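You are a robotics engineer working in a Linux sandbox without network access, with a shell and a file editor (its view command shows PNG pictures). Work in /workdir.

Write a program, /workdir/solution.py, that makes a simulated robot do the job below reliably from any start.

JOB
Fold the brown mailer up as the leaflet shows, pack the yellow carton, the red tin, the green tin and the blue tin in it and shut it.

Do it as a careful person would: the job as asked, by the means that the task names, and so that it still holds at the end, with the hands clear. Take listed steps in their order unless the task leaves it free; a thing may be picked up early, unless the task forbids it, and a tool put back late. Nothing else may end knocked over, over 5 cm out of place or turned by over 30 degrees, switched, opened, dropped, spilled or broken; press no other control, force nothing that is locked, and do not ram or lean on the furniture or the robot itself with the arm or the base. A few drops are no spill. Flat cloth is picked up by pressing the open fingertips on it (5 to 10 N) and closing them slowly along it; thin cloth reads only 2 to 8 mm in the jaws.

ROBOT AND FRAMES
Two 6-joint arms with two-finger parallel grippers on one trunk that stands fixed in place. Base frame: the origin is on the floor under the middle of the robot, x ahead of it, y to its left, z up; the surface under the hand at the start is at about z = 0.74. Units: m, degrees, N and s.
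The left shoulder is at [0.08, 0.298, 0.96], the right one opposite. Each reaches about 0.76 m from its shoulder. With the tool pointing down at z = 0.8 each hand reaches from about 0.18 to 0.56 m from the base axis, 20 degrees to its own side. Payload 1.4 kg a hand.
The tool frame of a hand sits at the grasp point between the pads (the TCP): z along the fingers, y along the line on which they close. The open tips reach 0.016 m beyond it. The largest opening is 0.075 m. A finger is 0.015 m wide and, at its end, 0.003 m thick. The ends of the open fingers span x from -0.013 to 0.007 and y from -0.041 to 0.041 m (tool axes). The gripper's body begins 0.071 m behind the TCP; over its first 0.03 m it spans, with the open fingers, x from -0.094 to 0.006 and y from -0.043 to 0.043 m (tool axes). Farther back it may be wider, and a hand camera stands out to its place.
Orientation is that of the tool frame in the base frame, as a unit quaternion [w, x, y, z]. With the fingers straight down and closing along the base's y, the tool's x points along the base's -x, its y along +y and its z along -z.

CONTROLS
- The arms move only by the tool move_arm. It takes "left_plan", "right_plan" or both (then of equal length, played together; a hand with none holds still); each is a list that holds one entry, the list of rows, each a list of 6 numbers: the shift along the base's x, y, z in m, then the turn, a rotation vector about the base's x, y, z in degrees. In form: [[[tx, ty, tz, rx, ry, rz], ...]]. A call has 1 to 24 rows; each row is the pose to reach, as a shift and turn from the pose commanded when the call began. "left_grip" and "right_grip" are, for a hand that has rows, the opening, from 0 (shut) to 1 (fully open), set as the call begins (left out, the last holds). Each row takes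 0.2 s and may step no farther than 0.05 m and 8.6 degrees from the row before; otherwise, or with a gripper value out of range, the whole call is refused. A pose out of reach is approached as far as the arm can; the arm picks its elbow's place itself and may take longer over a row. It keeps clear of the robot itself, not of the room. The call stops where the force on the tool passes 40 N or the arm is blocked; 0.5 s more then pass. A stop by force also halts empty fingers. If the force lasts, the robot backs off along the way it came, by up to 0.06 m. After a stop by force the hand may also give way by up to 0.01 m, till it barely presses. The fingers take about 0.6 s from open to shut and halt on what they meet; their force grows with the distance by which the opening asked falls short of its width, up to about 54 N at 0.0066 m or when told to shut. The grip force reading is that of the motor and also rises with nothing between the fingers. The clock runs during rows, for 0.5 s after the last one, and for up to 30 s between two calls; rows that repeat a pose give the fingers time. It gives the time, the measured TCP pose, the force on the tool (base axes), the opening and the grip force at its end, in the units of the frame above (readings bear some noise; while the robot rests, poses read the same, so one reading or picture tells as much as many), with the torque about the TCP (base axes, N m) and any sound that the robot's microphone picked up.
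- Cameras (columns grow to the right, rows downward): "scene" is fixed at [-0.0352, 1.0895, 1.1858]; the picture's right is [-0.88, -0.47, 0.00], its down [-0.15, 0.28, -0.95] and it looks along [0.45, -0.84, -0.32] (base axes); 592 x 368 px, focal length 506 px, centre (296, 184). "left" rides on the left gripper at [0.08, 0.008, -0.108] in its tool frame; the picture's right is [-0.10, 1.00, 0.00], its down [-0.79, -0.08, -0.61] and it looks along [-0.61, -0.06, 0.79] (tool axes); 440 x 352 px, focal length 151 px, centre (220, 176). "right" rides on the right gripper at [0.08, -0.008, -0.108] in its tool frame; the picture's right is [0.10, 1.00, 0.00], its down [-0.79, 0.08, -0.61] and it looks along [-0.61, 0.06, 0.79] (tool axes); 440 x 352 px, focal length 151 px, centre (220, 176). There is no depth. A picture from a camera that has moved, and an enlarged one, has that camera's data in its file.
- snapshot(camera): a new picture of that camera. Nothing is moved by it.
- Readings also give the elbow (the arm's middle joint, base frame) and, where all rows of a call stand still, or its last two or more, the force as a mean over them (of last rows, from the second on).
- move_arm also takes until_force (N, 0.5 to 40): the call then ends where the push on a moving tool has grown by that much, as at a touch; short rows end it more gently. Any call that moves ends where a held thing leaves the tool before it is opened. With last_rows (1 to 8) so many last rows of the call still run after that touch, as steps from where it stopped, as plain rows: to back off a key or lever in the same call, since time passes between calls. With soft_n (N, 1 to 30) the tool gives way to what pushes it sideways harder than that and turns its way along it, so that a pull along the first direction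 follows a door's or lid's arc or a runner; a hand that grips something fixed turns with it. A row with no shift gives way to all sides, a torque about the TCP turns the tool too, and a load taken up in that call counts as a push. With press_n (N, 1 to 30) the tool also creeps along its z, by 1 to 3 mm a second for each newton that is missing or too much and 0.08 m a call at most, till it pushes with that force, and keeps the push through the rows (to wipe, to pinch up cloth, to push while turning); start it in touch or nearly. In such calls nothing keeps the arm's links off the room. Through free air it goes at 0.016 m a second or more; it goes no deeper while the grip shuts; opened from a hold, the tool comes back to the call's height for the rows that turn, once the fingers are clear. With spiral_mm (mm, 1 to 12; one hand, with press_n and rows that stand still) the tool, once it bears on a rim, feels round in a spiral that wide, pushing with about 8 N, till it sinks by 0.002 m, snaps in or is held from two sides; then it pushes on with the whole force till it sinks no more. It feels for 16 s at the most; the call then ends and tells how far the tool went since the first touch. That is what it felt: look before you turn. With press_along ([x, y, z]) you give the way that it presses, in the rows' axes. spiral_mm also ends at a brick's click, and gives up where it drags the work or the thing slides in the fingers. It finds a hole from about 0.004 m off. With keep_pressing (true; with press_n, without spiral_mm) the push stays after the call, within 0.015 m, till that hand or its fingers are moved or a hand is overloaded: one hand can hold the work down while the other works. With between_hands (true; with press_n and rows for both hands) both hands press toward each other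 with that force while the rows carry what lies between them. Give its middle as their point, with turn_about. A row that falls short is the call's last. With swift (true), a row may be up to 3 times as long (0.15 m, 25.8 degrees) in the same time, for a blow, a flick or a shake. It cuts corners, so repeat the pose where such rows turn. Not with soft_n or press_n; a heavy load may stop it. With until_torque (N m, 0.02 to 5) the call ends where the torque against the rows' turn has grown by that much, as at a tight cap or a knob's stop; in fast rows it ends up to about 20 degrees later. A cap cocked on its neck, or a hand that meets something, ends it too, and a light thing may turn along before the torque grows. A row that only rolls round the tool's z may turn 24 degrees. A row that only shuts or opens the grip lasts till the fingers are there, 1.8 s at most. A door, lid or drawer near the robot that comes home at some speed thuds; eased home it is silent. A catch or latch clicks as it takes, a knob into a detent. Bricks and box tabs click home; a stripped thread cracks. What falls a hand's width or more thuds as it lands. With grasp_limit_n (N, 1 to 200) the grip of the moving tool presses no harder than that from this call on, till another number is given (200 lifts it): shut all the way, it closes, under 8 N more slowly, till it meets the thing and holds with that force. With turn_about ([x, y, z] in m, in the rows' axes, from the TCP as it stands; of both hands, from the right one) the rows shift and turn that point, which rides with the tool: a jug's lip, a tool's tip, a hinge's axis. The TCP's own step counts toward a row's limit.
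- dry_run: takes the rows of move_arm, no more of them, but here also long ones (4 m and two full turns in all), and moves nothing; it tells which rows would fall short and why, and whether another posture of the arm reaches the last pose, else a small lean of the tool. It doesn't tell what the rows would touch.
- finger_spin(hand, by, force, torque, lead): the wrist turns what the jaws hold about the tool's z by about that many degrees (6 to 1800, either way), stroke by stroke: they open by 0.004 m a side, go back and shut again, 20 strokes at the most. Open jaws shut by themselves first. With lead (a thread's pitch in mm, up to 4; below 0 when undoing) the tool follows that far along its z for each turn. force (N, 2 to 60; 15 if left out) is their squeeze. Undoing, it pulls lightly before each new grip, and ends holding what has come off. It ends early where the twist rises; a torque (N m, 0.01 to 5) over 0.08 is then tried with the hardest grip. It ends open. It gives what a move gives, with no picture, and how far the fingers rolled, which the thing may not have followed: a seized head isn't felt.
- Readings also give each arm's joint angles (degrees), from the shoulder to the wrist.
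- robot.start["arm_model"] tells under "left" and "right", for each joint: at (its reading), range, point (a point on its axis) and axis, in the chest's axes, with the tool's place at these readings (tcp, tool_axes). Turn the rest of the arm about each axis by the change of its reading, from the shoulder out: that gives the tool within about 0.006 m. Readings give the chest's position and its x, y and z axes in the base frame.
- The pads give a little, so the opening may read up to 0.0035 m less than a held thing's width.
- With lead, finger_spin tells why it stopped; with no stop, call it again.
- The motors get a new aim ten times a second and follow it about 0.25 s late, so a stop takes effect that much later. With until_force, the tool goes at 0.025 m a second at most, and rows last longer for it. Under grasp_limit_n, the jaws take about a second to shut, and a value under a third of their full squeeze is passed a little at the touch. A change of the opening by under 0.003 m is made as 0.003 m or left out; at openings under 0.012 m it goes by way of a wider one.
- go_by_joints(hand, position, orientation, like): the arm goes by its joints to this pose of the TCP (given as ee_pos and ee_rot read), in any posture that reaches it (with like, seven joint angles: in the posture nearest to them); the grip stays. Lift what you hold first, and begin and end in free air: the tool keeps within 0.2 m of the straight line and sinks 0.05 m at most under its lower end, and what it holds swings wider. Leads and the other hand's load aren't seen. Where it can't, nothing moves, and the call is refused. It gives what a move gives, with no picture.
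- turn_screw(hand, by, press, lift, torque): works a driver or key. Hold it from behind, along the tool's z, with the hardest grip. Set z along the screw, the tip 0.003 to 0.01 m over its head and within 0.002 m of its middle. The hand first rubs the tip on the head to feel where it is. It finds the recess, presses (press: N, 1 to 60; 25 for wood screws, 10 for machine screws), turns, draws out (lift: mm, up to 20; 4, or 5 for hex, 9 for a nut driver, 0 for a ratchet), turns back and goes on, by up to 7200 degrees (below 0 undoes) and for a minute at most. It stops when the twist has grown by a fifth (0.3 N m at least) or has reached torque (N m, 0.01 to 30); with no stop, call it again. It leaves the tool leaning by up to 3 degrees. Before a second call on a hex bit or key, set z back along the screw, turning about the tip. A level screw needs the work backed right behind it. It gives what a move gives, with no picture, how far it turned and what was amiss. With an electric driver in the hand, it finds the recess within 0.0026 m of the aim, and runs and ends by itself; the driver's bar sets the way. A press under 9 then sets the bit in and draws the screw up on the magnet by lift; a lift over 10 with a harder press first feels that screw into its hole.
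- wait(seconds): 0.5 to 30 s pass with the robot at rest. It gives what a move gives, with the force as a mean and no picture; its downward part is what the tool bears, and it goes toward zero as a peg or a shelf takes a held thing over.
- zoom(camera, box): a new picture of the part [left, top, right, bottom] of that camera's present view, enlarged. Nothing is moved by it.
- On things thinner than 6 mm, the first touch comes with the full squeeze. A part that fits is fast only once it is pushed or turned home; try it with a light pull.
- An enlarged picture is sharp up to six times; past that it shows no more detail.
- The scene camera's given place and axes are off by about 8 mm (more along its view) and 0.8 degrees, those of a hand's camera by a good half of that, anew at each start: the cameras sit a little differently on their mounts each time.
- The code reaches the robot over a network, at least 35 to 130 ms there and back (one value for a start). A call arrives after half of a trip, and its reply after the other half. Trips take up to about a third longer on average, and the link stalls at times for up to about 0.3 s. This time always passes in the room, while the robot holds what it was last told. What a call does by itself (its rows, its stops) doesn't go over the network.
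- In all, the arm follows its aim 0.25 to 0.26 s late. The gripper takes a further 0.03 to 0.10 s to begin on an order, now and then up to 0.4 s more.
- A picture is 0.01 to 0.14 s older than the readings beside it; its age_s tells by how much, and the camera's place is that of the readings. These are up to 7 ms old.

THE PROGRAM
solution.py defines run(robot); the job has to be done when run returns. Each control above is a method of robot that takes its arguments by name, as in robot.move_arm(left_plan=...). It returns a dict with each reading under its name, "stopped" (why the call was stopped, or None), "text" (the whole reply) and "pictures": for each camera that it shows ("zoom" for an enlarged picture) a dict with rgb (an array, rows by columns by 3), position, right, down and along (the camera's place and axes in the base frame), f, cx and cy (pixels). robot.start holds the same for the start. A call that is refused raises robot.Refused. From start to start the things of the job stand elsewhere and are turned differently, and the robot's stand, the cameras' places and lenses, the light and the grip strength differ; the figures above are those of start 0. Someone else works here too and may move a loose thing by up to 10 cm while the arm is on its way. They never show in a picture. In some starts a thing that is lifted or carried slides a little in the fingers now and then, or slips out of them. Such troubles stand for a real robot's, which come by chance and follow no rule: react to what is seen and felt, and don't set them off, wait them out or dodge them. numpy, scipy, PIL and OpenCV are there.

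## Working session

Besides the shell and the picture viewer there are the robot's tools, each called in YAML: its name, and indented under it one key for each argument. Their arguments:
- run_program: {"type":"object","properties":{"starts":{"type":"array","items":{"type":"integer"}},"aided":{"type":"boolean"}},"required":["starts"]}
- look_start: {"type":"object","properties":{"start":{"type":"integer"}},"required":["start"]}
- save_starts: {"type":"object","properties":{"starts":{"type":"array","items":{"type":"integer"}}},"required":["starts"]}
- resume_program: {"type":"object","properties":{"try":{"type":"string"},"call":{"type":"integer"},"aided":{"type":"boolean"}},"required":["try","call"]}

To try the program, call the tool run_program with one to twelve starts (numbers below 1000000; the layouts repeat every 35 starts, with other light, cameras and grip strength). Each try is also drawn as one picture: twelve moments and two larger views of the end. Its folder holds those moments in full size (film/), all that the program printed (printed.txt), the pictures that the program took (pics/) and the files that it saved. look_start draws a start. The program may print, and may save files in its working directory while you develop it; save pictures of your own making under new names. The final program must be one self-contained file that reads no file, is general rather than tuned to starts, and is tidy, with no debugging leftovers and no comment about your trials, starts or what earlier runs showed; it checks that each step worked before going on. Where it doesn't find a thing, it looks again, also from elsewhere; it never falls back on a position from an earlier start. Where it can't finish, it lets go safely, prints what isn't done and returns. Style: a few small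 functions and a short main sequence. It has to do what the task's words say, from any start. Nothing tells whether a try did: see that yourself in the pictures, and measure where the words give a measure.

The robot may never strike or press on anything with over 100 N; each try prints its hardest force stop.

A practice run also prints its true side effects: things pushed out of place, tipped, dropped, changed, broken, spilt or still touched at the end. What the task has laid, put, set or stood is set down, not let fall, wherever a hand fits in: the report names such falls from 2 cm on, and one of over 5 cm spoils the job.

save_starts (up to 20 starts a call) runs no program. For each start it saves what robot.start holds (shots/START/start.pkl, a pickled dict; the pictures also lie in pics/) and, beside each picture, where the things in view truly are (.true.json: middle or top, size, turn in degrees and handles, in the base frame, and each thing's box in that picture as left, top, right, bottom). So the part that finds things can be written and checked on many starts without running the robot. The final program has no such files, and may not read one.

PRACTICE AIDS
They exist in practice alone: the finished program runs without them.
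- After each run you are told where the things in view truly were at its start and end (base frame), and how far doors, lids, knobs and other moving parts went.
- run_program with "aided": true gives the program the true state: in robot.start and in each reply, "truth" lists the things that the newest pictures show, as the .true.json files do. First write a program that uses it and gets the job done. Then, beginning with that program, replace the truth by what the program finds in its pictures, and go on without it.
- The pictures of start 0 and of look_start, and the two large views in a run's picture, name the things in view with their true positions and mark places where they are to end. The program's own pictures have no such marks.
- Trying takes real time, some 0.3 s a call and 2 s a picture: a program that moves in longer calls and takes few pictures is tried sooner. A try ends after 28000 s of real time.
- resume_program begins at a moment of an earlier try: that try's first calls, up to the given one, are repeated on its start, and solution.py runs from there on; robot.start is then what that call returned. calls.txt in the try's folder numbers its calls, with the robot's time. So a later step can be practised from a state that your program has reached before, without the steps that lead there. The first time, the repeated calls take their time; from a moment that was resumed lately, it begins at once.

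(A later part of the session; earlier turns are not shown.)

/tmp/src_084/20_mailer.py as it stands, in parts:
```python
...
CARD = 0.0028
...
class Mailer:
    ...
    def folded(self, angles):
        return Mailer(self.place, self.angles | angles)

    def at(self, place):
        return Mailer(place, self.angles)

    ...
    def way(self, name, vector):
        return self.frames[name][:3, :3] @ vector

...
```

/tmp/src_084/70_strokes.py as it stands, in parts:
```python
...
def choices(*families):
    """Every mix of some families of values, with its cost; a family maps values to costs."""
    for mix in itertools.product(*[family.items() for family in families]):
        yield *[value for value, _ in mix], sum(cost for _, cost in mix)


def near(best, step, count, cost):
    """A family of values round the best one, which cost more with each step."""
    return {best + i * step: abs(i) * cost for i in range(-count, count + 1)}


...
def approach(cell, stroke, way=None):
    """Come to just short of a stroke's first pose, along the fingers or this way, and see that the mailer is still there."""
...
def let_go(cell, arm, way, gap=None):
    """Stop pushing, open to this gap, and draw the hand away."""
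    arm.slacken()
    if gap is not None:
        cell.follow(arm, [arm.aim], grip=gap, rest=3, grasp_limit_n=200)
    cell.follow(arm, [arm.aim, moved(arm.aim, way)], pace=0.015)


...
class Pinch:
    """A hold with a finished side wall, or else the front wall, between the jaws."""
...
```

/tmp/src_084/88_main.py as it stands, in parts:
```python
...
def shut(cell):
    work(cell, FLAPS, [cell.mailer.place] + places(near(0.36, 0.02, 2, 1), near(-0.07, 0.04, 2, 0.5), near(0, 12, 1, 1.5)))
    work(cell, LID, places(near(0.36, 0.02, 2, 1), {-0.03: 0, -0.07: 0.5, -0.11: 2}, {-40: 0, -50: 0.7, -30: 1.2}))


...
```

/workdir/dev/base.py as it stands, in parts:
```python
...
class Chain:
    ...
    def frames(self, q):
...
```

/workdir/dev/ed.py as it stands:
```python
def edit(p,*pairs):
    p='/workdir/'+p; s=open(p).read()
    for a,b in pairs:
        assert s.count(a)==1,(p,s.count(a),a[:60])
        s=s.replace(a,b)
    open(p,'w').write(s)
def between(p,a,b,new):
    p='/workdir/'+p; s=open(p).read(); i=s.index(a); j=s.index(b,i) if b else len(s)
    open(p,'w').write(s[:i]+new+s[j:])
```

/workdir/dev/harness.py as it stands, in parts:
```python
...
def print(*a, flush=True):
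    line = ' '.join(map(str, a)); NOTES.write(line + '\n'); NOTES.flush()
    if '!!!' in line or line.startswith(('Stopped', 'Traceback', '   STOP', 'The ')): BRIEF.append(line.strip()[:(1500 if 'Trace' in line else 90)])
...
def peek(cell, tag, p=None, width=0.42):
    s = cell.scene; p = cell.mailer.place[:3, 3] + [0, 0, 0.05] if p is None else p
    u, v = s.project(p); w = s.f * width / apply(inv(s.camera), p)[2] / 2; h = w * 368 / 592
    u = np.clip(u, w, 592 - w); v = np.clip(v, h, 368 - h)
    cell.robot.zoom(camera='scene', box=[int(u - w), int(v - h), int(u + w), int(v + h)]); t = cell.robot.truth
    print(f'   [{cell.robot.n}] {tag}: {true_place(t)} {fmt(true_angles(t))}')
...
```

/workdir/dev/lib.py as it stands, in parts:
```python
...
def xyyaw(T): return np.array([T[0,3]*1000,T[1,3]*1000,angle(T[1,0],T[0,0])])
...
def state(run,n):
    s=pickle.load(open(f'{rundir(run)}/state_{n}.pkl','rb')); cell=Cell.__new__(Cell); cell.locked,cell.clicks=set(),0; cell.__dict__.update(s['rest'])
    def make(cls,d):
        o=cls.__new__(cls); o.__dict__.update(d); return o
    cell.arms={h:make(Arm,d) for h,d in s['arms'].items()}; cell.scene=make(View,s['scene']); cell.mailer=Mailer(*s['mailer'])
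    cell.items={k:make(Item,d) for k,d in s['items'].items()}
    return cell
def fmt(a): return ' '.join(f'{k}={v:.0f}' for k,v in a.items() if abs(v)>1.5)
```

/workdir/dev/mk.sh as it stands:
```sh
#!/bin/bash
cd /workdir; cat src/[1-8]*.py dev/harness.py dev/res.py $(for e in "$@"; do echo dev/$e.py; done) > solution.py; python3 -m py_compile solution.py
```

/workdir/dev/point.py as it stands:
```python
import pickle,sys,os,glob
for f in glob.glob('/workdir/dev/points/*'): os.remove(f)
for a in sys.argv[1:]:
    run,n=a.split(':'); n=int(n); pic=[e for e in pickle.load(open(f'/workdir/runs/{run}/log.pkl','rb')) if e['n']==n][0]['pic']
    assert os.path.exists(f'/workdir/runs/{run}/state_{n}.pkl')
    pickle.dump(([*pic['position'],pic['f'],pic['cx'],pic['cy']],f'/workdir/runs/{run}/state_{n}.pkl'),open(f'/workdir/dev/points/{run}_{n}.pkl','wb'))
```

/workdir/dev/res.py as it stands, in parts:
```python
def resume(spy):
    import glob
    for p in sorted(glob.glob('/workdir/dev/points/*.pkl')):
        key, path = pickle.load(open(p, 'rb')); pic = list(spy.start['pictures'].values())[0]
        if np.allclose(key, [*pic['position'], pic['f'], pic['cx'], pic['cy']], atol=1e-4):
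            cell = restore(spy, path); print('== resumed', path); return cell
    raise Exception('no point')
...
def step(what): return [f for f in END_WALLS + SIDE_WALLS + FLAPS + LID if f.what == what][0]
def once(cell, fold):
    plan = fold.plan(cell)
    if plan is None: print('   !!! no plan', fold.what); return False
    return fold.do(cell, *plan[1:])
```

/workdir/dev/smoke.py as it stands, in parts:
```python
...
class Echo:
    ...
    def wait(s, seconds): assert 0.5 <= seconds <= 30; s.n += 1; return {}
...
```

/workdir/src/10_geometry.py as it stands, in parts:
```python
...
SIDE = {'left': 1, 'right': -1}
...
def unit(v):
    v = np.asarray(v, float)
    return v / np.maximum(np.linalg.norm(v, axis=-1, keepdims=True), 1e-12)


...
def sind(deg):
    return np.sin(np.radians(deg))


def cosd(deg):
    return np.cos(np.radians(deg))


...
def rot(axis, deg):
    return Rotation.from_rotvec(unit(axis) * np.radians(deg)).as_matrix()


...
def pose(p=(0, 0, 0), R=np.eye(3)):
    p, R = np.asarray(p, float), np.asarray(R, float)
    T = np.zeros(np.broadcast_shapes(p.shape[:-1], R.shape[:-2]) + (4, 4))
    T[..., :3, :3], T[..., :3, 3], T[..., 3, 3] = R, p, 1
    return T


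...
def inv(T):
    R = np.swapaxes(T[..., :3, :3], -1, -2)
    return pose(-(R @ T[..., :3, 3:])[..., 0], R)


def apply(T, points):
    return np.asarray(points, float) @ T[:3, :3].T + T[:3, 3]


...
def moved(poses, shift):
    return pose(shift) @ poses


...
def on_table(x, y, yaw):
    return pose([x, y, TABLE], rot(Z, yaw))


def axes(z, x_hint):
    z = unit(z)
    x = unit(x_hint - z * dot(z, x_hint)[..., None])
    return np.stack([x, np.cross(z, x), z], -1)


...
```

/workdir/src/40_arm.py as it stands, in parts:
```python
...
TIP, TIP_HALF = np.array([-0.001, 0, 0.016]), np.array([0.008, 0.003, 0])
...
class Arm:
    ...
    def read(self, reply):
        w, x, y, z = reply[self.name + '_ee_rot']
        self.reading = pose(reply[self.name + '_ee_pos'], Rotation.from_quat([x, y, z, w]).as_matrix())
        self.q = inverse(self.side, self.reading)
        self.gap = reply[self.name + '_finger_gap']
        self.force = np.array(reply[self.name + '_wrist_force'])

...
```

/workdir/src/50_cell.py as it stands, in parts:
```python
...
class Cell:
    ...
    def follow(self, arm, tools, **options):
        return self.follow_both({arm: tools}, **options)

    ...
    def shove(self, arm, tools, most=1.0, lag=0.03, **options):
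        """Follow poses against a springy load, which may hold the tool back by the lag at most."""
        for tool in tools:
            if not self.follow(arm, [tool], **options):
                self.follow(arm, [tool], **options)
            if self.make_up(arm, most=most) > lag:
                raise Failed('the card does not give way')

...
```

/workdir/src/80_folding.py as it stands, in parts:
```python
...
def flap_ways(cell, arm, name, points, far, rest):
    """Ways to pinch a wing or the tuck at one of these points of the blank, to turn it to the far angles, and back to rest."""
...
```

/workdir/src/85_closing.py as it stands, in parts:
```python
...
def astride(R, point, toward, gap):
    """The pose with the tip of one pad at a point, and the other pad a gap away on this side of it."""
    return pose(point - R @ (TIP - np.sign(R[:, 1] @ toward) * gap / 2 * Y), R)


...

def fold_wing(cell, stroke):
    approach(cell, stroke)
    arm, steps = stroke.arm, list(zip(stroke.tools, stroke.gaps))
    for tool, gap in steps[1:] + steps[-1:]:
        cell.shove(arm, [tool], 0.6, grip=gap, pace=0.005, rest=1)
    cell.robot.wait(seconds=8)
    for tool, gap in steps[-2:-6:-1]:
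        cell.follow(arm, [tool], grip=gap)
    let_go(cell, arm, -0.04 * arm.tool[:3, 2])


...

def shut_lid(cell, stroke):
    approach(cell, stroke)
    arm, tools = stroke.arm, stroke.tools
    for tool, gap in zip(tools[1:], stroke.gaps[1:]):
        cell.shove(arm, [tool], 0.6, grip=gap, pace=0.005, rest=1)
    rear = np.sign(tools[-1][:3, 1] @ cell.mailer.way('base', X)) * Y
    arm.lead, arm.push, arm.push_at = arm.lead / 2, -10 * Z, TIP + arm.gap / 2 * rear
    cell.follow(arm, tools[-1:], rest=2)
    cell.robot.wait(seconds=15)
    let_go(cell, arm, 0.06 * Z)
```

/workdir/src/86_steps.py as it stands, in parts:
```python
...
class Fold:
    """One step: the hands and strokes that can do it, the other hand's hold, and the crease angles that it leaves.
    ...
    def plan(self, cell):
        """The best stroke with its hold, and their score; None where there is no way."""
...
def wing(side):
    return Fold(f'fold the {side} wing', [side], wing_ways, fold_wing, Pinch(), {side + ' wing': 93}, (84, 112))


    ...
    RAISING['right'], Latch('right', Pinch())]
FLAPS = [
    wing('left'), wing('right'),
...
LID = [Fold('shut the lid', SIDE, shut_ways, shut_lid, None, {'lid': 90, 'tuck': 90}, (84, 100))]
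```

View /tmp/a.png

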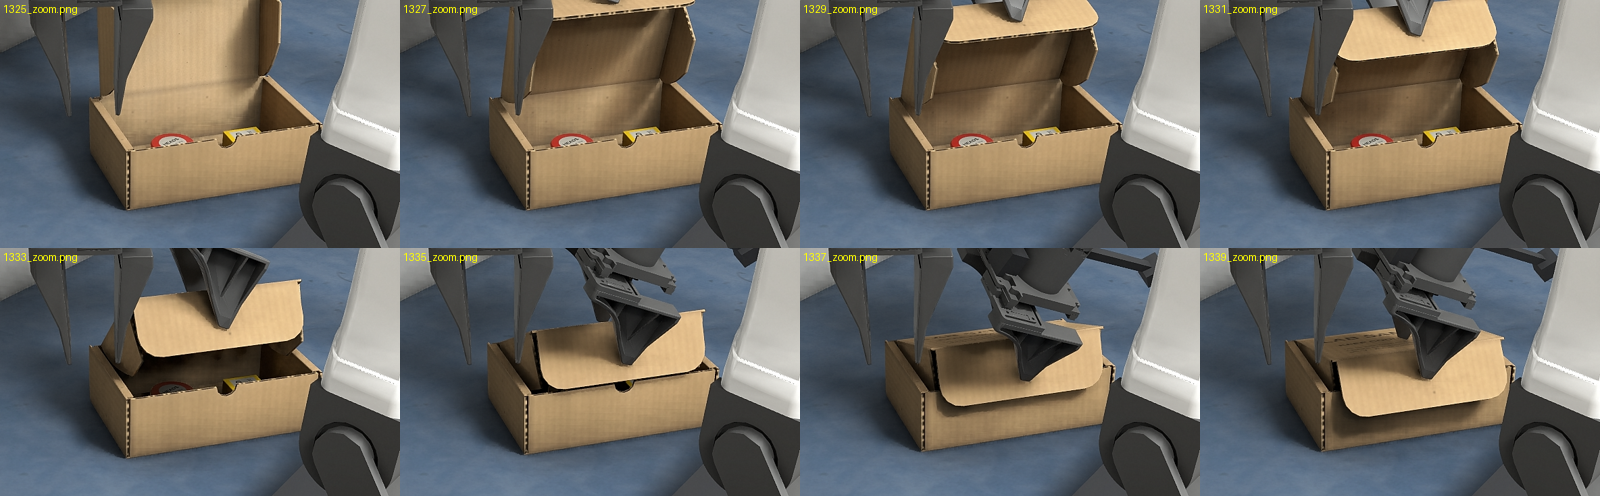

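```bash
cd /workdir; for r in runs/07[0-3]*; do echo $r; tail -16 $r/notes.txt | cut -c1-130; done; grep -h "peek shut_lid" runs/084_start{2,3,5}/notes.txt | cut -c1-75
```

```text
runs/070_start14
runs/071_start14
runs/072_start14
runs/073_start14
runs/073_start7
runs/073_start8
   [1293] peek shut_lid: [365. -39. -41. 741.   0.] tuck=62 RW=90 LW=101 ba
   [1295] peek shut_lid: [364. -39. -41. 741.   0.] tuck=69 lid=16 RW=90 LW
   [1297] peek shut_lid: [363. -38. -41. 741.   0.] tuck=84 lid=23 RW=90 LW
   [1299] peek shut_lid: [363. -38. -41. 741.   0.] tuck=100 lid=24 RW=90 L
   [1301] peek shut_lid: [367. -41. -41. 741.   0.] tuck=109 lid=40 RW=90 L
   [1303] peek shut_lid: [368. -41. -41. 741.   0.] tuck=108 lid=58 front=9
   [1305] peek shut_lid: [369. -43. -41. 741.   0.] tuck=105 lid=71 front=9
   [1307] peek shut_lid: [369. -43. -41. 741.   0.] tuck=102 lid=73 front=9
   [1309] peek shut_lid: [368. -42. -41. 741.   0.] tuck=99 lid=78 front=90
   [1311] peek shut_lid: [368. -42. -41. 741.   0.] tuck=96 lid=83 front=90
   [1313] peek shut_lid: [368. -42. -41. 741.   0.] tuck=89 front=89 lid=90
   [1241] peek shut_lid: [356. -27. -39. 741.   0.] tuck=61 RW=89 LW=92 bac
   [1243] peek shut_lid: [356. -27. -39. 741.   0.] tuck=68 lid=17 RW=89 LW
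   [1245] peek shut_lid: [354. -26. -39. 741.   0.] tuck=84 lid=22 RW=89 LW
   [1247] peek shut_lid: [354. -26. -39. 741.   0.] tuck=102 lid=24 RW=89 L
   [1249] peek shut_lid: [359. -29. -39. 741.   0.] tuck=108 lid=39 RW=89 L
   [1251] peek shut_lid: [359. -29. -39. 741.   0.] tuck=108 lid=59 front=9
   [1253] peek shut_lid: [360. -30. -39. 741.   0.] tuck=106 lid=70 front=9
   [1255] peek shut_lid: [360. -31. -39. 741.   0.] tuck=102 lid=72 front=8
   [1257] peek shut_lid: [359. -31. -39. 741.   0.] tuck=100 lid=77 front=8
   [1259] peek shut_lid: [359. -30. -39. 741.   0.] tuck=96 lid=82 front=89
   [1261] peek shut_lid: [359. -30. -39. 741.   0.] tuck=91 lid=89 front=89
   [1310] peek shut_lid: [356. -39. -41. 741.   0.] tuck=62 RW=90 LW=97 bac
   [1312] peek shut_lid: [355. -36. -41. 741.   0.] tuck=68 lid=16 RW=90 LW
   [1314] peek shut_lid: [354. -35. -41. 741.   0.] tuck=82 lid=22 RW=90 LW
   [1316] peek shut_lid: [354. -35. -41. 741.   0.] tuck=102 lid=24 RW=90 L
   [1318] peek shut_lid: [354. -35. -41. 741.   0.] tuck=115 lid=36 RW=90 L
   [1320] peek shut_lid: [363. -42. -41. 741.   0.] tuck=105 lid=59 front=9
   [1322] peek shut_lid: [363. -43. -41. 741.   0.] tuck=103 lid=71 front=9
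   [1324] peek shut_lid: [363. -43. -41. 741.   0.] tuck=102 lid=74 front=9
   [1326] peek shut_lid: [363. -43. -41. 741.   0.] tuck=100 lid=78 front=9
   [1328] peek shut_lid: [362. -42. -41. 741.   0.] tuck=96 lid=83 front=90
   [1330] peek shut_lid: [362. -42. -41. 741.   0.] tuck=89 front=89 lid=90tail: cannot open 'runs/070_start14/notes.txt' for reading: No such file or directory
tail: cannot open 'runs/071_start14/notes.txt' for reading: No such file or directory
tail: cannot open 'runs/072_start14/notes.txt' for reading: No such file or directory
tail: cannot open 'runs/073_start14/notes.txt' for reading: No such file or directory
tail: cannot open 'runs/073_start7/notes.txt' for reading: No such file or directory
tail: cannot open 'runs/073_start8/notes.txt' for reading: No such file or directory
```

```bash
cd /workdir; for r in runs/07[0-2]*; do echo $r; tail -22 $r/printed.txt | cut -c1-120; done
```

```text
runs/070_start14
9.2 2.1 [ 0.   0.7 -0.7] [ 0.7  0.7 -0.2] [-0.1 -0.8 -0.6] [-64.5  35.  105.1] 0.026
   [-63.6  35.9  42.  -66.1  35.9  42. ] [ 0.6 -0.2 11.8] [1.1 0.2 1. ] 2.5
[961] held: [388. -60.  -4. 742.   0.] front=90 LI=90 LT=89 LO=90 back=89 LW=94 RI=94 RT=86 RO=90
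   [ 67.4 -19.4 218.6  69.7 -19.4 218.5] [0.6 0.5 1.2] [ 0.9 -0.6 11.3] 2.3
[968] pinched: [388. -60.  -4. 742.   0.] front=90 LI=90 LT=89 LO=90 RW=95 LW=94 back=89 RI=94
   [123.  -19.1 174.6 123.9 -19.1 176.7] [-1.5 -2.2  5.9] [-0.6  0.5  9.9] 2.3
[974] turned: [389. -60.  -3. 741.   0.] tuck=104 front=90 lid=-34 RW=95 LI=90 LT=89 LO=90 LW=94 back=85 RI=94
   [ 25.4 -20.2 200.   26.2 -20.2 202.2] [ 5.4  0.4 -0.5] [-0.7  0.6  9.4] 2.3
[977] back: [389. -60.  -3. 742.   0.] tuck=66 front=90 LI=90 LT=89 LO=90 lid=4 RW=95 LW=94 back=91 RT=86
[984] look: seen [384.6 -64.2  -3.8] front=88 back=90 lid=-2 tuck=65 LFE=90 LBE=90 LW=103 LO=87 LT=85 LI=90 RFE=90 RBE=9
      all true: tuck=61 LT=89 RW=95 front=90 LW=94 LI=90 LO=90 lid=-4 RT=86 back=91 LFE=90
== tuck: call 984
[1003] look: seen [353.  -21.8 -29.9] front=87 back=92 lid=-5 tuck=61 LFE=90 LBE=90 LW=96 LO=90 LT=89 LI=90 RFE=85 RBE=8
      all true: front=90 RT=86 RW=95 RI=94 lid=-5 RO=90 tuck=61 LT=89 RBE=90 back=91 LFE=90
== slid: call 1003
[np.float64(-0.7245475283544218), np.float64(-1.724547528354262), np.float64(-1.7245475283544458)]
[np.float64(-1.5018701579323328), np.float64(-2.5018701579321867), np.float64(-3.501870157932176)]
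runs/071_start14
   [ 37.6  -1.3 215.3  94.6  -1.2 171.9] [ 5.  -1.   1.7] [ 0.7 -0.5  1. ] 71.6
[1008] step: [356. -20. -29. 741.   0.] tuck=63 lid=-4 RW=95 LW=94 back=91 RT=86 LT=89 RI=94 RO=90 LI=91
   [-16.1   0.8 187.4  38.6   1.6 147.1] [5.1 0.1 1.3] [-0.7  1.   0.5] 67.9
[1010] step: [356. -19. -29. 741.   0.] tuck=76 lid=16 RW=95 LW=94 RT=86 back=91 LT=89 RI=94 front=90 RO=90
   [-23.1   0.7 172.2  30.    0.8 146.6] [5.9 1.2 2.8] [ 0.6  0.6 -0.4] 58.9
[1012] step: [356. -19. -30. 741.   0.] tuck=86 lid=24 RW=95 LW=94 RT=86 back=91 LT=89 front=90 RI=94 RO=90
   [-17.7   0.6 161.1  28.6   0.6 148.1] [2.9 1.9 4.8] [0.9 0.2 0.4] 48.1
[1014] step: [355. -18. -30. 741.   0.] tuck=105 lid=25 RW=95 LW=94 RT=86 back=91 LT=89 front=90 RI=94 RO=90
   [-33.9   2.2 127.1  13.7   2.2 133.3] [1.9 2.4 2.3] [ 0.  -0.9  0. ] 48.1
[1016] step: [355. -18. -30. 741.   0.] tuck=121 lid=36 RW=95 LW=94 RT=86 front=90 back=91 LT=89 RI=94 RO=90
   [-48.9   1.7  95.3  -5.2   1.2 115.6] [0.1 1.2 4.7] [-0.2  0.1  0. ] 48.2
[1018] step: [355. -18. -30. 741.   0.] tuck=121 lid=54 front=90 RW=95 RT=86 LW=94 RI=94 RFE=90 LT=89 back=91
   [-55.1   0.5  69.  -15.6   0.6  96.9] [0.3 0.7 4.7] [-0.1 -0.2 -0.6] 48.4
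[1020] step: [355. -18. -30. 741.   0.] tuck=118 lid=69 front=90 RW=95 RT=86 RFE=90 LW=94 RI=94 RO=90 back=91
== entered: call 1020
   [-59.1   1.5  65.2 -10.7   0.9  99.6] [-0.5  1.5  6.3] [ 0.  -0.1 -0.8] 59.4
[1023] open: [356. -19. -30. 741.   0.] tuck=110 lid=67 front=89 RW=95 RT=86 LW=94 RFE=90 RI=94 RO=90 LT=89
   [-82.4 -22.5 100.3 -33.7 -23.7 134.6] [ 1.4  3.3 -1.7] [0.7 0.  0. ] 59.6
[1025] left: [351. -26. -29. 741.   0.] tuck=85 lid=54 front=90 RW=95 RT=86 RFE=90 RI=94 LW=94 RO=90 LT=89
   [-82.4 -22.5 100.3 -33.7 -23.7 134.6] [ 1.4  3.3 -1.7] [0.7 0.  0. ] 59.6
[1027] later: [351. -26. -29. 741.   0.] tuck=84 lid=54 front=90 RW=95 RT=86 RFE=90 RI=94 RO=90 LW=94 LT=89
== ajar: call 1027
runs/072_start14
   [-38.4   1.9 127.9  10.7   1.7 132.8] [1.8 3.2 3.4] [-0.2  0.1  0. ] 49.3
[1013] step: [354. -18. -30. 741.   0.] tuck=116 lid=38 RW=95 LW=94 RT=86 front=90 back=91 LT=89 RI=94 RO=90
   [-52.4   2.3  90.9  -8.2   1.6 112.7] [-0.3  0.   3.6] [-0.1 -0.2 -0.6] 49.3
[1015] step: [356. -19. -30. 741.   0.] tuck=116 lid=58 front=90 RW=95 RT=86 LW=94 RI=94 LT=89 back=91 RO=90
   [-55.3   1.3  67.9 -14.9   1.3  96.9] [0.1 0.5 6. ] [ 0.7 -0.1 -0.2] 49.7
[1017] step: [358. -20. -30. 741.   0.] tuck=113 lid=70 front=90 RW=95 RT=86 LW=94 RI=94 RO=90 LT=89 back=91
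   [-62.5   1.   76.4 -15.4   0.5  91.1] [1.9 3.8 1. ] [1.6 0.4 0.1] 49.3
[1019] step: [358. -20. -30. 741.   0.] tuck=101 lid=75 front=90 RW=95 RT=86 RI=94 LW=94 RO=90 LT=89 back=91
   [-70.6  -0.7  86.4 -18.2  -1.   86.8] [-2.1 -2.8  2.3] [ 0.6  0.1 -0.9] 52.4
[1021] step: [357. -20. -30. 741.   0.] tuck=100 lid=78 front=90 RW=95 RT=86 RI=94 LW=94 RO=90 back=91 LT=89
   [-76.9  -1.3  79.6 -20.9  -1.2  73.2] [-2.6 -2.6  2.8] [0.3 1.1 0.4] 56.3
[1023] step: [357. -20. -30. 741.   0.] lid=88 tuck=92 front=89 RW=95 RT=86 RI=94 RO=90 LW=94 back=91 LT=89
   [-77.4  -0.6  75.6 -21.7  -1.1  68. ] [-1.5 -2.8 14. ] [ 0.2 -0.5 -0.6] 56.2
[1025] step: [357. -20. -30. 741.   0.] lid=91 tuck=89 front=89 RT=86 RW=95 RI=94 RO=90 back=91 LW=94 LT=89
   [-78.4  -2.9  70.6 -23.   -3.5  62.3] [-4.2 -6.8 24.1] [-0.4  0.2 -0.6] 56.0
[1027] pressed: [357. -20. -30. 741.   0.] lid=91 tuck=89 front=89 RT=86 RW=95 RI=94 RO=90 back=91 LW=94 LT=89
== pressed: call 1028
   [-76.2  -0.2 129.8 -20.5  -1.1 121.6] [ 3.7  1.5 -2.5] [0.4 1.  1.1] 56.3
[1030] left: [360. -16. -30. 741.   0.] lid=91 front=89 tuck=89 RT=86 RW=95 RI=94 RO=90 LT=89 back=91 LW=94
   [-76.2  -0.2 129.8 -20.5  -1.1 121.6] [ 3.7  1.5 -2.5] [0.4 1.  1.1] 56.3
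[1032] later: [360. -16. -30. 741.   0.] lid=91 front=89 tuck=89 RT=86 RW=95 RI=94 RO=90 LT=89 back=91 LW=94
== shut: call 1032
```

```bash
cd /workdir; cat > /tmp/t.py <<'E'
exec(open('/workdir/dev/lib.py').read())
import re,time
for d in ['085_start16','085_start0','085_start9','084_start7']:
    m=re.search(r'== (\d+) fold the left wing',open('runs/'+d+'/notes.txt').read())
    cell=state(d,int(m.group(1))); M=cell.mailer; print(d,xyyaw(M.place),fmt({k:M.angles[k] for k in ('lid','tuck','left wing','right wing')}))
    for far,lid in ((105,-40),(140,-40),(155,-40),(155,-25),(155,-55)):
        out=[]
        for u in (0.278,0.29,0.3):
            best=[]
            for name in SIDE:
                ss=flap_ways(cell,cell.arms[name],'tuck',{(u,0.07):0,(u,0.06):0,(u,0.04):1},{'tuck':far,'lid':lid},{'tuck':0.69*(far-15),'lid':8})
                if ss:
                    T=inv(M.frames['tuck'])@ss[0].tools[1]; best.append(f'{name[0]}{ss[0].score:.0f} v{apply(T,TIP)[1]*1000:.0f} z{T[:2,2]}')
            out.append(f'{u} '+' '.join(best))
        print('  ',far,lid,*out,sep=' | ')
E
python3 /tmp/t.py
```

```text
085_start16 [ 397.31 -101.54    0.36] lid=-4 right wing=-4
   | 105 | -40 | 0.278 l12 v70 z[-0.5  -0.87] r8 v-70 z[-0.71  0.71] | 0.29 l12 v70 z[-0.5  -0.87] r8 v-40 z[-0.71  0.71] | 0.3 l12 v70 z[-0.5  -0.87] r7 v-40 z[-0.71  0.71]
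   | 140 | -40 | 0.278  | 0.29  | 0.3 
   | 155 | -40 | 0.278  | 0.29  | 0.3 
   | 155 | -25 | 0.278  | 0.29  | 0.3 
   | 155 | -55 | 0.278  | 0.29  | 0.3 
085_start0 [388.18 -72.76  -1.59] lid=-4 right wing=-3
   | 105 | -40 | 0.278 l12 v70 z[-0.71 -0.71] r10 v-70 z[-0.71  0.71] | 0.29 l12 v70 z[-0.5  -0.87] r11 v-40 z[-0.71  0.71] | 0.3 l12 v70 z[-0.5  -0.87] r9 v-40 z[-0.71  0.71]
   | 140 | -40 | 0.278  | 0.29  | 0.3 
   | 155 | -40 | 0.278  | 0.29  | 0.3 
   | 155 | -25 | 0.278  | 0.29  | 0.3 
   | 155 | -55 | 0.278  | 0.29  | 0.3 
085_start9 [390.06 -71.82  -0.94] lid=-3 right wing=-5
   | 105 | -40 | 0.278 l12 v70 z[-0.71 -0.71] r12 v-60 z[-0.71  0.71] | 0.29 l12 v70 z[-0.71 -0.71] r11 v-60 z[-0.71  0.71] | 0.3 l12 v70 z[-0.5  -0.87] r11 v-40 z[-0.71  0.71]
   | 140 | -40 | 0.278  | 0.29  | 0.3 
   | 155 | -40 | 0.278  | 0.29  | 0.3 
   | 155 | -25 | 0.278  | 0.29  | 0.3 
   | 155 | -55 | 0.278  | 0.29  | 0.3 
084_start7 [389.57 -67.4    2.04] lid=-4 left wing=-4 right wing=-4
   | 105 | -40 | 0.278 l12 v70 z[-0.71 -0.71] r8 v-40 z[-0.5   0.87] | 0.29 l12 v70 z[-0.71 -0.71] r7 v-40 z[-0.71  0.71] | 0.3 l12 v70 z[-0.71 -0.71] r6 v-40 z[-0.71  0.71]
   | 140 | -40 | 0.278  | 0.29  | 0.3 
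   | 155 | -40 | 0.278  | 0.29  | 0.3 
   | 155 | -25 | 0.278  | 0.29  | 0.3 
   | 155 | -55 | 0.278  | 0.29  | 0.3 
```

```bash
cd /workdir; cat > /tmp/t.py <<'E'
exec(open('/workdir/dev/lib.py').read())
import re,time
cell=state('085_start16',1095); M=cell.mailer
rank=partial(why_not,top=3)
for far,lid in ((130,-40),(150,-40),(150,-60)):
  for name in SIDE:
    print(far,lid,name)
    flap_ways(cell,cell.arms[name],'tuck',{(0.3,0.075):0,(0.29,0.075):0,(0.29,0.04):1},{'tuck':far,'lid':lid},{'tuck':0.69*(far-15),'lid':8})
E
python3 /tmp/t.py | sed 's/np.float64//g' | cut -c1-220
```

```text
130 -40 left
54 ways 1 in reach; best reach 4.7888393796961
51 cost 2.5 reach 5 [ 0.01 -1.   -0.  ] [-0.07 -0.   -1.  ] [(('left wing', 5), (2.0)), (('left wing', 1), (4.2)), (('lid', 5), (13.6)), (('left wing', 2), (16.1))]
130 -40 right
54 ways 0 in reach; best reach 2.6336188252015234
[[ -8.34  49.72  73.93  85.37  15.41  60.01]
 [ -3.45  44.91  83.07  65.93  13.34  75.74]
 [ -3.41  39.88  92.74  38.02  11.72  75.57]
 [ -3.36  38.12 102.91   3.38  10.26  78.43]
 [ -3.28  42.84 109.36 -37.24   9.31  84.57]
 [ -3.15  55.   106.39 -77.54   9.17  92.39]
 [ -3.59  44.7  120.66 -79.81   8.73  91.99]
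 [ -4.21  38.14 134.43 -85.15   8.1   91.44]]
150 -40 left
54 ways 0 in reach; best reach 1.1847694390825438
[[  18.65   36.1   107.92  -56.95   21.      2.11]
 [  23.06   38.26  103.75  -54.72   25.4     1.87]
 [  24.12   36.65  109.52  -58.78   26.46  -26.72]
 [  24.89   39.77  113.45  -65.75   27.24  -55.29]
 [  24.87   48.01  112.43  -72.94   27.24  -83.81]
 [  23.87   59.54  104.51  -76.58   26.27 -112.28]
 [  26.65   49.27  118.7   -80.42   29.05 -107.94]
 [  30.59   43.06  131.4   -86.82   32.98 -103.62]]
150 -40 right
54 ways 0 in reach; best reach -22.859390162825846
[[  -8.34   49.72   73.93   85.37   15.41   60.01]
 [  -3.45   44.91   83.07   65.93   13.34   75.74]
 [  -3.44   38.29   96.16   31.04   11.38   75.73]
 [  -3.4    37.45  108.55  -13.53    9.72   80.43]
 [  -3.3    47.38  112.09  -64.29    9.03   89.47]
 [  -3.13   64.82   99.45 -106.31    9.61   98.44]
 [  -3.57   53.67  116.45 -107.42    9.07   98.1 ]
 [  -4.19   46.82  131.58 -110.86    8.35   97.66]]
150 -60 left
54 ways 0 in reach; best reach 1.1847694390825438
[[  18.65   36.1   107.92  -56.95   21.      2.11]
 [  23.06   38.26  103.75  -54.72   25.4     1.87]
 [  23.21   39.22  104.87  -56.74   25.56  -21.67]
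 [  23.3    43.55  105.65  -61.8    25.65  -45.22]
 [  23.15   51.65  103.85  -68.07   25.51  -68.74]
 [  22.67   62.98   97.45  -73.     25.06  -92.23]
 [  25.51   49.71  114.53  -76.72   27.89  -97.91]
 [  30.59   43.06  131.4   -86.82   32.98 -103.62]]
150 -60 right
54 ways 0 in reach; best reach -22.859390162825846
[[  -8.34   49.72   73.93   85.37   15.41   60.01]
 [  -3.45   44.91   83.07   65.93   13.34   75.74]
 [  -3.32   42.13   89.49   38.62   11.73   75.97]
 [  -3.19   42.7    97.38    3.65   10.35   79.12]
 [  -3.06   49.85  101.5   -36.9     9.51   85.09]
 [  -2.92   64.32   95.43  -75.85    9.4    92.33]
 [  -3.38   51.82  113.57  -89.09    9.01   94.41]
 [  -4.19   46.82  131.58 -110.86    8.35   97.66]]
```

```bash
cd /workdir; cat > /tmp/e.py <<'E'
exec(open('dev/ed.py').read())
between('src/85_closing.py', 'def fold_wing', 'def shut_lid', '''def squeeze_flap(cell, stroke):
    approach(cell, stroke)
    arm, steps = stroke.arm, list(zip(stroke.tools, stroke.gaps))
    for tool, gap in steps[1:] + steps[-1:]:
        cell.shove(arm, [tool], 0.6, grip=gap, pace=0.005, rest=1)
    cell.robot.wait(seconds=8)
    for tool, gap in steps[-2:-6:-1]:
        cell.follow(arm, [tool], grip=gap)
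    let_go(cell, arm, -0.04 * arm.tool[:3, 2])


def wedge(mailer, steps):
    """The shapes with lid and tuck as they are and then at these angles, the front fingertip's places, and the ways to the rear one."""
    lid, tuck = mailer.angles['lid'], mailer.angles['tuck']
    steps = [(lid, tuck), (lid, tuck), (max(lid, 18), tuck + 8)] + [(max(a, lid), b) for a, b in steps]
    shapes = [mailer.folded({'lid': a, 'tuck': b}) for a, b in steps]
    on_tuck, on_lid = (np.array([shape.point(name, 0, out, -CARD / 2) for shape in shapes]) for name, out in (('tuck', 0.04), ('lid', 0.085)))
    chords = on_lid - on_tuck
    chords[:2] = chords[2] + 0.004 * unit(chords[2])
    return shapes, on_tuck, chords


def rank_wedge(cell, arm, shapes, on_tuck, chords, alongs, leans):
    crease, gaps, ways = cell.mailer.way('lid', arm.side * Y), np.linalg.norm(chords, axis=1), []
    for along, lean, spin, cost in choices(alongs, leans, {1: 0, -1: 0}):
        path = []
        for point, across, gap in zip(on_tuck, unit(chords), gaps):
            z = rot(across, -arm.side * lean) @ np.cross(arm.side * crease, across)
            path.append(astride(axes(z, np.cross(spin * across, z)), point + along * crease, across, gap))
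        ways.append((cost, [path[0] @ pose(-0.02 * Z)] + path[1:]))
    return rank(cell, arm, ways, shapes, gaps, ['lid', 'tuck', 'front'], count=3, depth=0.02)


def crimp_ways(cell, arm):
    """Ways to take lid and tuck between the jaws and to squeeze them together, so that the tuck stays square by itself."""
    steps = [(20, 90), (20, 108), (16, 124), (12, 140), (8, 154)]
    return rank_wedge(cell, arm, *wedge(cell.mailer, steps), near(0.02, 0.02, 2, 1), near(24, 12, 4, 1))


def shut_ways(cell, arm):
    """Ways to take lid and tuck between the jaws, to squeeze the tuck in, and to bring the lid down with the rear finger."""
    steps = [(20, 108), (40, 108), (60, 108), (71, 106), (73, 100), (77, 97), (84, 93), (89, 90)]
    shapes, on_tuck, chords = wedge(cell.mailer, steps)
    loose = [gap * cell.mailer.way('base', [cosd(slope), 0, sind(slope)]) for gap, slope in ((0.05, 16), (0.052, 0), (0.056, -6), (0.056, -8))]
    on_tuck[-4:], chords[-4:] = on_tuck[-4:] + chords[-4:] - loose, loose
    return rank_wedge(cell, arm, shapes, on_tuck, chords, near(0, 0.02, 2, 1), near(0, 12, 3, 1))


''')
between('src/86_steps.py', 'FLAPS = [', 'LID = [', '''CRIMP = Fold('crimp the tuck', SIDE, crimp_ways, squeeze_flap, Pinch(), {'tuck': 92, 'lid': 0}, (78, 115))
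FLAPS = [
    Fold('fold the tuck', SIDE, partial(flap_ways, name='tuck', points={(0.278, 0.06): 0, (0.278, 0.04): 1, (0.278, 0.02): 2},
                                        far={'tuck': 105, 'lid': -40}, rest={'tuck': 62, 'lid': 8}), turn_flap,
         Pinch(), {'tuck': 62, 'lid': -3}, (48, 115)),
    CRIMP, wing('left'), wing('right')]
''')
edit('src/86_steps.py', ('wing_ways, fold_wing', 'wing_ways, squeeze_flap'))
E
python3 /tmp/e.py; cat > /tmp/t.py <<'E'
exec(open('/workdir/dev/lib.py').read())
import re,time
for d in sorted(glob.glob('/workdir/runs/08[45]*')):
    m=re.search(r'== (\d+) fold the left wing',open(d+'/notes.txt').read())
    if not m: continue
    cell=state(os.path.basename(d),int(m.group(1))); out=[]; print(os.path.basename(d),xyyaw(cell.mailer.place),end=' ')
    for f in FLAPS+LID:
        if f is LID[0]: cell.mailer=cell.mailer.at(on_table(0.36,-0.03,-40))
        p=f.plan(cell)
        out.append('None' if p is None else f'{p[1].arm.name[0]}{p[1].score:.0f}'+(f'/{p[2].score:.0f}' if p[2] else ''))
        if f is CRIMP and p: T=inv(cell.mailer.place)@p[1].tools[1]; out.append(f'v{apply(T,TIP)[1]*1000:.0f} z{T[:3,2]} x{T[:3,0]}')
        cell.mailer=cell.mailer.folded(f.leaves)
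    print(*out)
E
python3 /tmp/t.py
```

```text
084_start12 [392.56 -74.48  -2.62] l12/1 None l8/5 r12/5 r10
084_start2 [391.92 -75.18   1.45] l12/3 None l8/3 r11/5 r10
084_start3 [388.35 -75.81  -1.03] l12/3 None l8/5 r12/5 r10
084_start5 [392.98 -72.27   2.41] l12/3 None l8/3 r11/5 r10
084_start7 [389.57 -67.4    2.04] l12/3 None l8/3 r12/5 r10
084_start8 [ 388.43 -115.54    0.36] l12/3 None l2/5 r11/5 r11
085_start0 [388.18 -72.76  -1.59] l12/3 None l9/5 r12/5 r10
085_start1 [390.3 -76.8  -0.8] l12/3 None l9/5 r12/5 r10
085_start10 [395.36 -72.88  -2.28] l12/3 None l9/5 r12/5 r10
085_start11 [392.92 -74.66  -1.83] l12/3 None l8/5 r12/5 r10
085_start15 [389.91 -69.65  -0.94] l12/3 None l9/5 r12/5 r10
085_start16 [ 397.31 -101.54    0.36] l12/3 None l9/3 r11/5 r10
085_start17 [398.97 -70.26   0.23] l12/3 None l8/4 r12/5 r10
085_start4 [390.8  -71.44  -0.14] l12/3 None l9/4 r12/5 r10
085_start6 [375.73 -66.84   0.11] l12/-2 None l9/5 r12/5 r10
085_start9 [390.06 -71.82  -0.94] l12/2 None l9/5 r12/5 r10
```

```bash
cd /workdir; cat > /tmp/t.py <<'E'
exec(open('/workdir/dev/lib.py').read())
cell=state('085_start16',1095); cell.mailer=cell.mailer.folded(FLAPS[0].leaves)
for name in SIDE: print(name,[s.score for s in crimp_ways(cell,cell.arms[name])])
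rank=partial(why_not,top=4)
for name in SIDE: crimp_ways(cell,cell.arms[name])
E
python3 /tmp/t.py | sed 's/np.float64//g' | cut -c1-220
```

```text
left []
right []
90 ways 5 in reach; best reach 21.087854724935056
88 cost 6 reach 16 [-0.18 -0.95 -0.25] [-0.57  0.31 -0.76] [(('lid', 7), (-0.2)), (('tuck', 7), (-0.0)), (('lid', 6), (0.3)), (('tuck', 6), (0.4))]
70 cost 5 reach 17 [-0.18 -0.95 -0.25] [-0.57  0.31 -0.76] [(('left wing', 7), (-2.9)), (('left wing', 6), (-1.5)), (('lid', 7), (-0.2)), (('tuck', 7), (-0.0))]
52 cost 4 reach 18 [-0.18 -0.95 -0.25] [-0.57  0.31 -0.76] [(('left wing', 7), (-9.4)), (('left wing', 6), (-8.0)), (('left wing', 5), (-6.0)), (('left wing', 4), (-3.5))]
16 cost 6 reach 21 [-0.18 -0.95 -0.25] [-0.57  0.31 -0.76] [(('tuck', 7), (-15.1)), (('tuck', 6), (-15.1)), (('lid', 5), (-14.8)), (('tuck', 5), (-14.8))]
90 ways 1 in reach; best reach 9.825068924870266
16 cost 6 reach 10 [-0.19  0.95 -0.25] [0.57 0.31 0.76] [(('right wing', 7), (-21.8)), (('right wing', 1), (-21.4)), (('right wing', 6), (-18.5)), (('right wing', 5), (-15.7))]
```

```bash
cd /workdir; cat > /tmp/e.py <<'E'
exec(open('dev/ed.py').read())
between('src/85_closing.py', 'def rank_wedge', 'def shut_ways', '''def rank_wedge(cell, arm, shapes, on_tuck, chords, alongs, leans, depth):
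    crease, gaps, ways = cell.mailer.way('lid', Y), np.linalg.norm(chords, axis=1), []
    for along, lean, spin, cost in choices(alongs, leans, {1: 0, -1: 0}):
        path = []
        for point, across, gap in zip(on_tuck, unit(chords), gaps):
            z = rot(across, -arm.side * lean) @ np.cross(crease, across)
            path.append(astride(axes(z, np.cross(spin * across, z)), point + arm.side * along * crease, across, gap))
        ways.append((cost, [moved(path[0], 0.02 * unit(np.cross(chords[0], crease)))] + path[1:]))
    return rank(cell, arm, ways, shapes, gaps, ['lid', 'tuck', 'front', arm.name + ' wing'], count=3, depth=depth)


def crimp_ways(cell, arm):
    """Ways to take lid and tuck between the jaws and to squeeze them together, so that the tuck stays square by itself."""
    steps = [(20, 88), (20, 105), (16, 122), (12, 137), (8, 150)]
    return rank_wedge(cell, arm, *wedge(cell.mailer, steps), near(0.05, 0.012, 1, 1), near(60, 6, 4, 0.5), 0.075)


''')
edit('src/85_closing.py', ("near(0, 0.02, 2, 1), near(0, 12, 3, 1))", "near(0, 0.02, 2, 1), near(0, 12, 3, 1), 0.02)"))
E
python3 /tmp/e.py; cat > /tmp/t2.py <<'E'
exec(open('/workdir/dev/lib.py').read())
import re,time
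for d in sorted(glob.glob('/workdir/runs/08[45]*')):
    m=re.search(r'== (\d+) fold the left wing',open(d+'/notes.txt').read())
    if not m: continue
    cell=state(os.path.basename(d),int(m.group(1))); out=[]; print(os.path.basename(d),xyyaw(cell.mailer.place),end=' ')
    for f in FLAPS+LID:
        if f is LID[0]: cell.mailer=cell.mailer.at(on_table(0.36,-0.03,-40))
        p=f.plan(cell)
        out.append('None' if p is None else f'{p[1].arm.name[0]}{p[1].score:.0f}'+(f'/{p[2].score:.0f}' if p[2] else ''))
        if f is CRIMP and p: T=inv(cell.mailer.place)@p[1].tools[1]; out.append(f'v{apply(T,TIP)[1]*1000:.0f} z{T[:3,2]} x{T[:3,0]}')
        cell.mailer=cell.mailer.folded(f.leaves)
    print(*out)
E
python3 /tmp/t2.py
```

```text
084_start12 [392.56 -74.48  -2.62] l12/1 None l8/5 r12/5 r10
084_start2 [391.92 -75.18   1.45] l12/3 None l8/3 r11/5 r10
084_start3 [388.35 -75.81  -1.03] l12/3 None l8/5 r12/5 r10
084_start5 [392.98 -72.27   2.41] l12/3 None l8/3 r11/5 r10
084_start7 [389.57 -67.4    2.04] l12/3 None l8/3 r12/5 r10
084_start8 [ 388.43 -115.54    0.36] l12/3 None l2/5 r11/5 r10
085_start0 [388.18 -72.76  -1.59] l12/3 None l9/5 r12/5 r10
085_start1 [390.3 -76.8  -0.8] l12/3 None l9/5 r12/5 r10
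085_start10 [395.36 -72.88  -2.28] l12/3 None l9/5 r12/5 r10
085_start11 [392.92 -74.66  -1.83] l12/3 None l8/5 r12/5 r10
085_start15 [389.91 -69.65  -0.94] l12/3 None l9/5 r12/5 r10
085_start16 [ 397.31 -101.54    0.36] l12/3 None l9/3 r11/5 r10
085_start17 [398.97 -70.26   0.23] l12/3 None l8/4 r12/5 r10
085_start4 [390.8  -71.44  -0.14] l12/3 None l9/4 r12/5 r10
085_start6 [375.73 -66.84   0.11] l12/-2 None l9/5 r12/5 r10
085_start9 [390.06 -71.82  -0.94] l12/2 None l9/5 r12/5 r10
```

```bash
cd /workdir; python3 /tmp/t.py | sed 's/np.float64//g' | cut -c1-220
```

```text
left [(6.1300937565688205), (3.0498276965946394), (2.6528929984414864)]
right []
54 ways 12 in reach; best reach 19.300161159970067
46 cost 1.5 reach 8 [-0.24 -0.92 -0.33] [-0.55  0.4  -0.73] [(('left wing', 7), (11.2)), (('left wing', 6), (12.4)), (('left wing', 5), (14.2)), (('left wing', 4), (16.6))]
28 cost 0.5 reach 8 [-0.24 -0.92 -0.33] [-0.55  0.4  -0.73] [(('left wing', 7), (7.3)), (('left wing', 6), (8.5)), (('left wing', 5), (10.3)), (('left wing', 4), (12.8))]
48 cost 2.0 reach 16 [-0.18 -0.95 -0.25] [-0.57  0.31 -0.76] [(('left wing', 7), (4.7)), (('left wing', 6), (6.1)), (('left wing', 5), (8.1)), (('left wing', 4), (9.5))]
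10 cost 1.5 reach 7 [-0.24 -0.92 -0.33] [-0.55  0.4  -0.73] [(('left wing', 7), (3.3)), (('left wing', 6), (4.6)), (('left wing', 5), (6.5)), (('left wing', 4), (9.1))]
54 ways 0 in reach; best reach -6.569397716918672
[[ -3.16  56.63  73.1   94.57  12.15  78.43]
 [ -3.27  56.04  78.49  90.04  12.23  78.15]
 [ -3.84  50.37  97.48  78.18  12.65  76.65]
 [ -3.85  49.02 100.65  67.59  12.04  74.32]
 [ -3.81  48.45 101.97  59.65  11.48  72.93]
 [ -3.68  49.05 100.21  56.46  11.11  72.68]
 [ -3.56  49.81  98.16  54.14  10.82  72.67]
 [ -3.45  50.72  95.88  52.67  10.59  72.82]]
```

```bash
cd /workdir; sed -i "s/crimp_ways, squeeze_flap, Pinch(),/crimp_ways, squeeze_flap, None,/" src/86_steps.py; python3 /tmp/t2.py | head -7; python3 dev/point.py 085_start14:751 085_start16:1095 085_start16:1243; cat > dev/e1.py <<'E'
PEEK, PEEK_FOLLOW = ('shut_lid', 'raise_side', 'squeeze_flap'), ()
def experiment(spy):
    cell = resume(spy)
    if spy.n == 751: once(cell, step('raise the left side'))
    else:
        shut(cell); spy.wait(seconds=30); peek(cell, 'later')
E
dev/mk.sh pk e1
```

```text
084_start12 [392.56 -74.48  -2.62] l12/1 l1 v62 z[-0.19 -0.95 -0.25] x[-0.57  0.31 -0.76] l8/5 r12/5 r10
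084_start2 [391.92 -75.18   1.45] l12/3 l10 v62 z[-0.24 -0.91 -0.33] x[-0.55  0.41 -0.73] l8/3 r11/5 r10
084_start3 [388.35 -75.81  -1.03] l12/3 l6 v62 z[-0.24 -0.91 -0.33] x[-0.55  0.41 -0.73] l8/5 r12/5 r10
084_start5 [392.98 -72.27   2.41] l12/3 l10 v62 z[-0.24 -0.91 -0.33] x[-0.55  0.41 -0.73] l8/3 r11/5 r10
084_start7 [389.57 -67.4    2.04] l12/3 l10 v62 z[-0.24 -0.91 -0.33] x[-0.55  0.41 -0.73] l8/3 r12/5 r10
084_start8 [ 388.43 -115.54    0.36] l12/3 l8 v62 z[-0.24 -0.91 -0.33] x[-0.55  0.41 -0.73] l2/5 r11/5 r10
085_start0 [388.18 -72.76  -1.59] l12/3 l4 v62 z[-0.24 -0.91 -0.33] x[-0.55  0.41 -0.73] l9/5 r12/5 r10
```

resume_program:
  try: "085_start14"
  call: 751
  aided: true

```text
start 14: the program ran to its end; ended at 1436 s after 50 calls; force stops 0; side effects: none; picture: runs/089_start14/film.png
truly, at the start (base frame, m): brown mailer middle [0.372, 0.043, 0.741], turned -92.0 degrees; yellow carton middle [0.529, -0.175, 0.751], turned -54.0 degrees; brown mailer inside top [0.376, 0.043, 0.743], turned -92.0 degrees; red tin middle [0.313, 0.359, 0.75], turned 120.0 degrees; green tin middle [0.526, 0.245, 0.75], turned -123.0 degrees; blue tin middle [0.27, -0.25, 0.75], turned -76.0 degrees; brown mailer right front ear middle [0.272, -0.082, 0.741], turned to -0.0 degrees (shut 90.0, open 0.0); brown mailer right outer wall middle [0.367, -0.093, 0.741], turned to 0.0 degrees (shut 90.0, open 0.0); brown mailer front wall middle [0.276, 0.047, 0.741], turned to 0.0 degrees (shut 90.0, open 0.0); brown mailer right wall top middle [0.365, -0.129, 0.741], turned to 0.0 degrees (shut 90.0, open 0.0); brown mailer right inner wall middle [0.364, -0.164, 0.741], turned to 0.0 degrees (shut 90.0, open 0.0); brown mailer left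 front ear middle [0.282, 0.175, 0.741], turned to -0.0 degrees (shut 90.0, open 0.0); brown mailer left outer wall middle [0.378, 0.179, 0.741], turned to 0.0 degrees (shut 90.0, open 0.0); brown mailer left wall top middle [0.379, 0.215, 0.741], turned to 0.0 degrees (shut 90.0, open 0.0); brown mailer right back ear middle [0.462, -0.089, 0.741], turned to 0.0 degrees (shut 90.0, open 0.0); brown mailer left inner wall middle [0.381, 0.25, 0.741], turned to 0.0 degrees (shut 90.0, open 0.0)
truly, at the end (base frame, m): brown mailer middle [0.396, -0.065, 0.741], turned -90.0 degrees; yellow carton middle [0.468, -0.517, 0.751], turned -90.0 degrees; brown mailer inside top [0.4, -0.065, 0.743], turned -90.0 degrees; red tin middle [0.313, 0.359, 0.75], turned 120.0 degrees; green tin middle [0.422, 0.356, 0.75], turned -161.0 degrees; blue tin middle [0.348, -0.517, 0.75], turned -142.0 degrees; brown mailer left lid wing middle [0.473, 0.051, 0.869], turned to 0.1 degrees (shut 90.0, open 0.0); brown mailer left inner wall middle [0.396, 0.067, 0.825], turned to 33.7 degrees (shut 90.0, open 0.0); brown mailer left wall top middle [0.396, 0.082, 0.793], turned to 36.5 degrees (shut 90.0, open 0.0); brown mailer right lid wing middle [0.474, -0.182, 0.869], turned to -1.7 degrees (shut 90.0, open 0.0); brown mailer left back ear middle [0.434, 0.036, 0.775], turned to 87.3 degrees (shut 90.0, open 0.0); brown mailer left outer wall middle [0.396, 0.06, 0.766], turned to 48.0 degrees (shut 90.0, open 0.0); brown mailer left front ear middle [0.361, 0.035, 0.772], turned to 89.8 degrees (shut 90.0, open 0.0); brown mailer right inner wall middle [0.396, -0.272, 0.749], turned to 14.2 degrees (shut 90.0, open 0.0); brown mailer tuck flap middle [0.484, -0.065, 0.959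], turned to -0.3 degrees (shut 90.0, open 0.0); brown mailer lid middle [0.473, -0.065, 0.868], turned to -1.2 degrees (shut 90.0, open 0.0)
truly, parts that move: brown mailer right front ear turns from 90 (shut) to 0 (open) degrees: -0 at the start, -0 to 81.2 on the way, 81.2 at the end; brown mailer right outer wall turns from 90 (shut) to 0 (open) degrees: 0 at the start, 0 to 0.1 on the way, 0.1 at the end; brown mailer front wall turns from 90 (shut) to 0 (open) degrees: 0 at the start, 0 to 91.3 on the way, 90.5 at the end; brown mailer right wall top turns from 90 (shut) to 0 (open) degrees: 0 at the start, -1.2 to 0 on the way, -1.1 at the end; brown mailer right inner wall turns from 90 (shut) to 0 (open) degrees: 0 at the start, 0 to 14.2 on the way, 14.2 at the end; brown mailer left front ear turns from 90 (shut) to 0 (open) degrees: -0 at the start, -0 to 90 on the way, 89.8 at the end; brown mailer left outer wall turns from 90 (shut) to 0 (open) degrees: 0 at the start, 0 to 90.4 on the way, 48 at the end; brown mailer left wall top turns from 90 (shut) to 0 (open) degrees: 0 at the start, -1 to 65.6 on the way, 36.5 at the end
end 801 real 48 cpu 7
```

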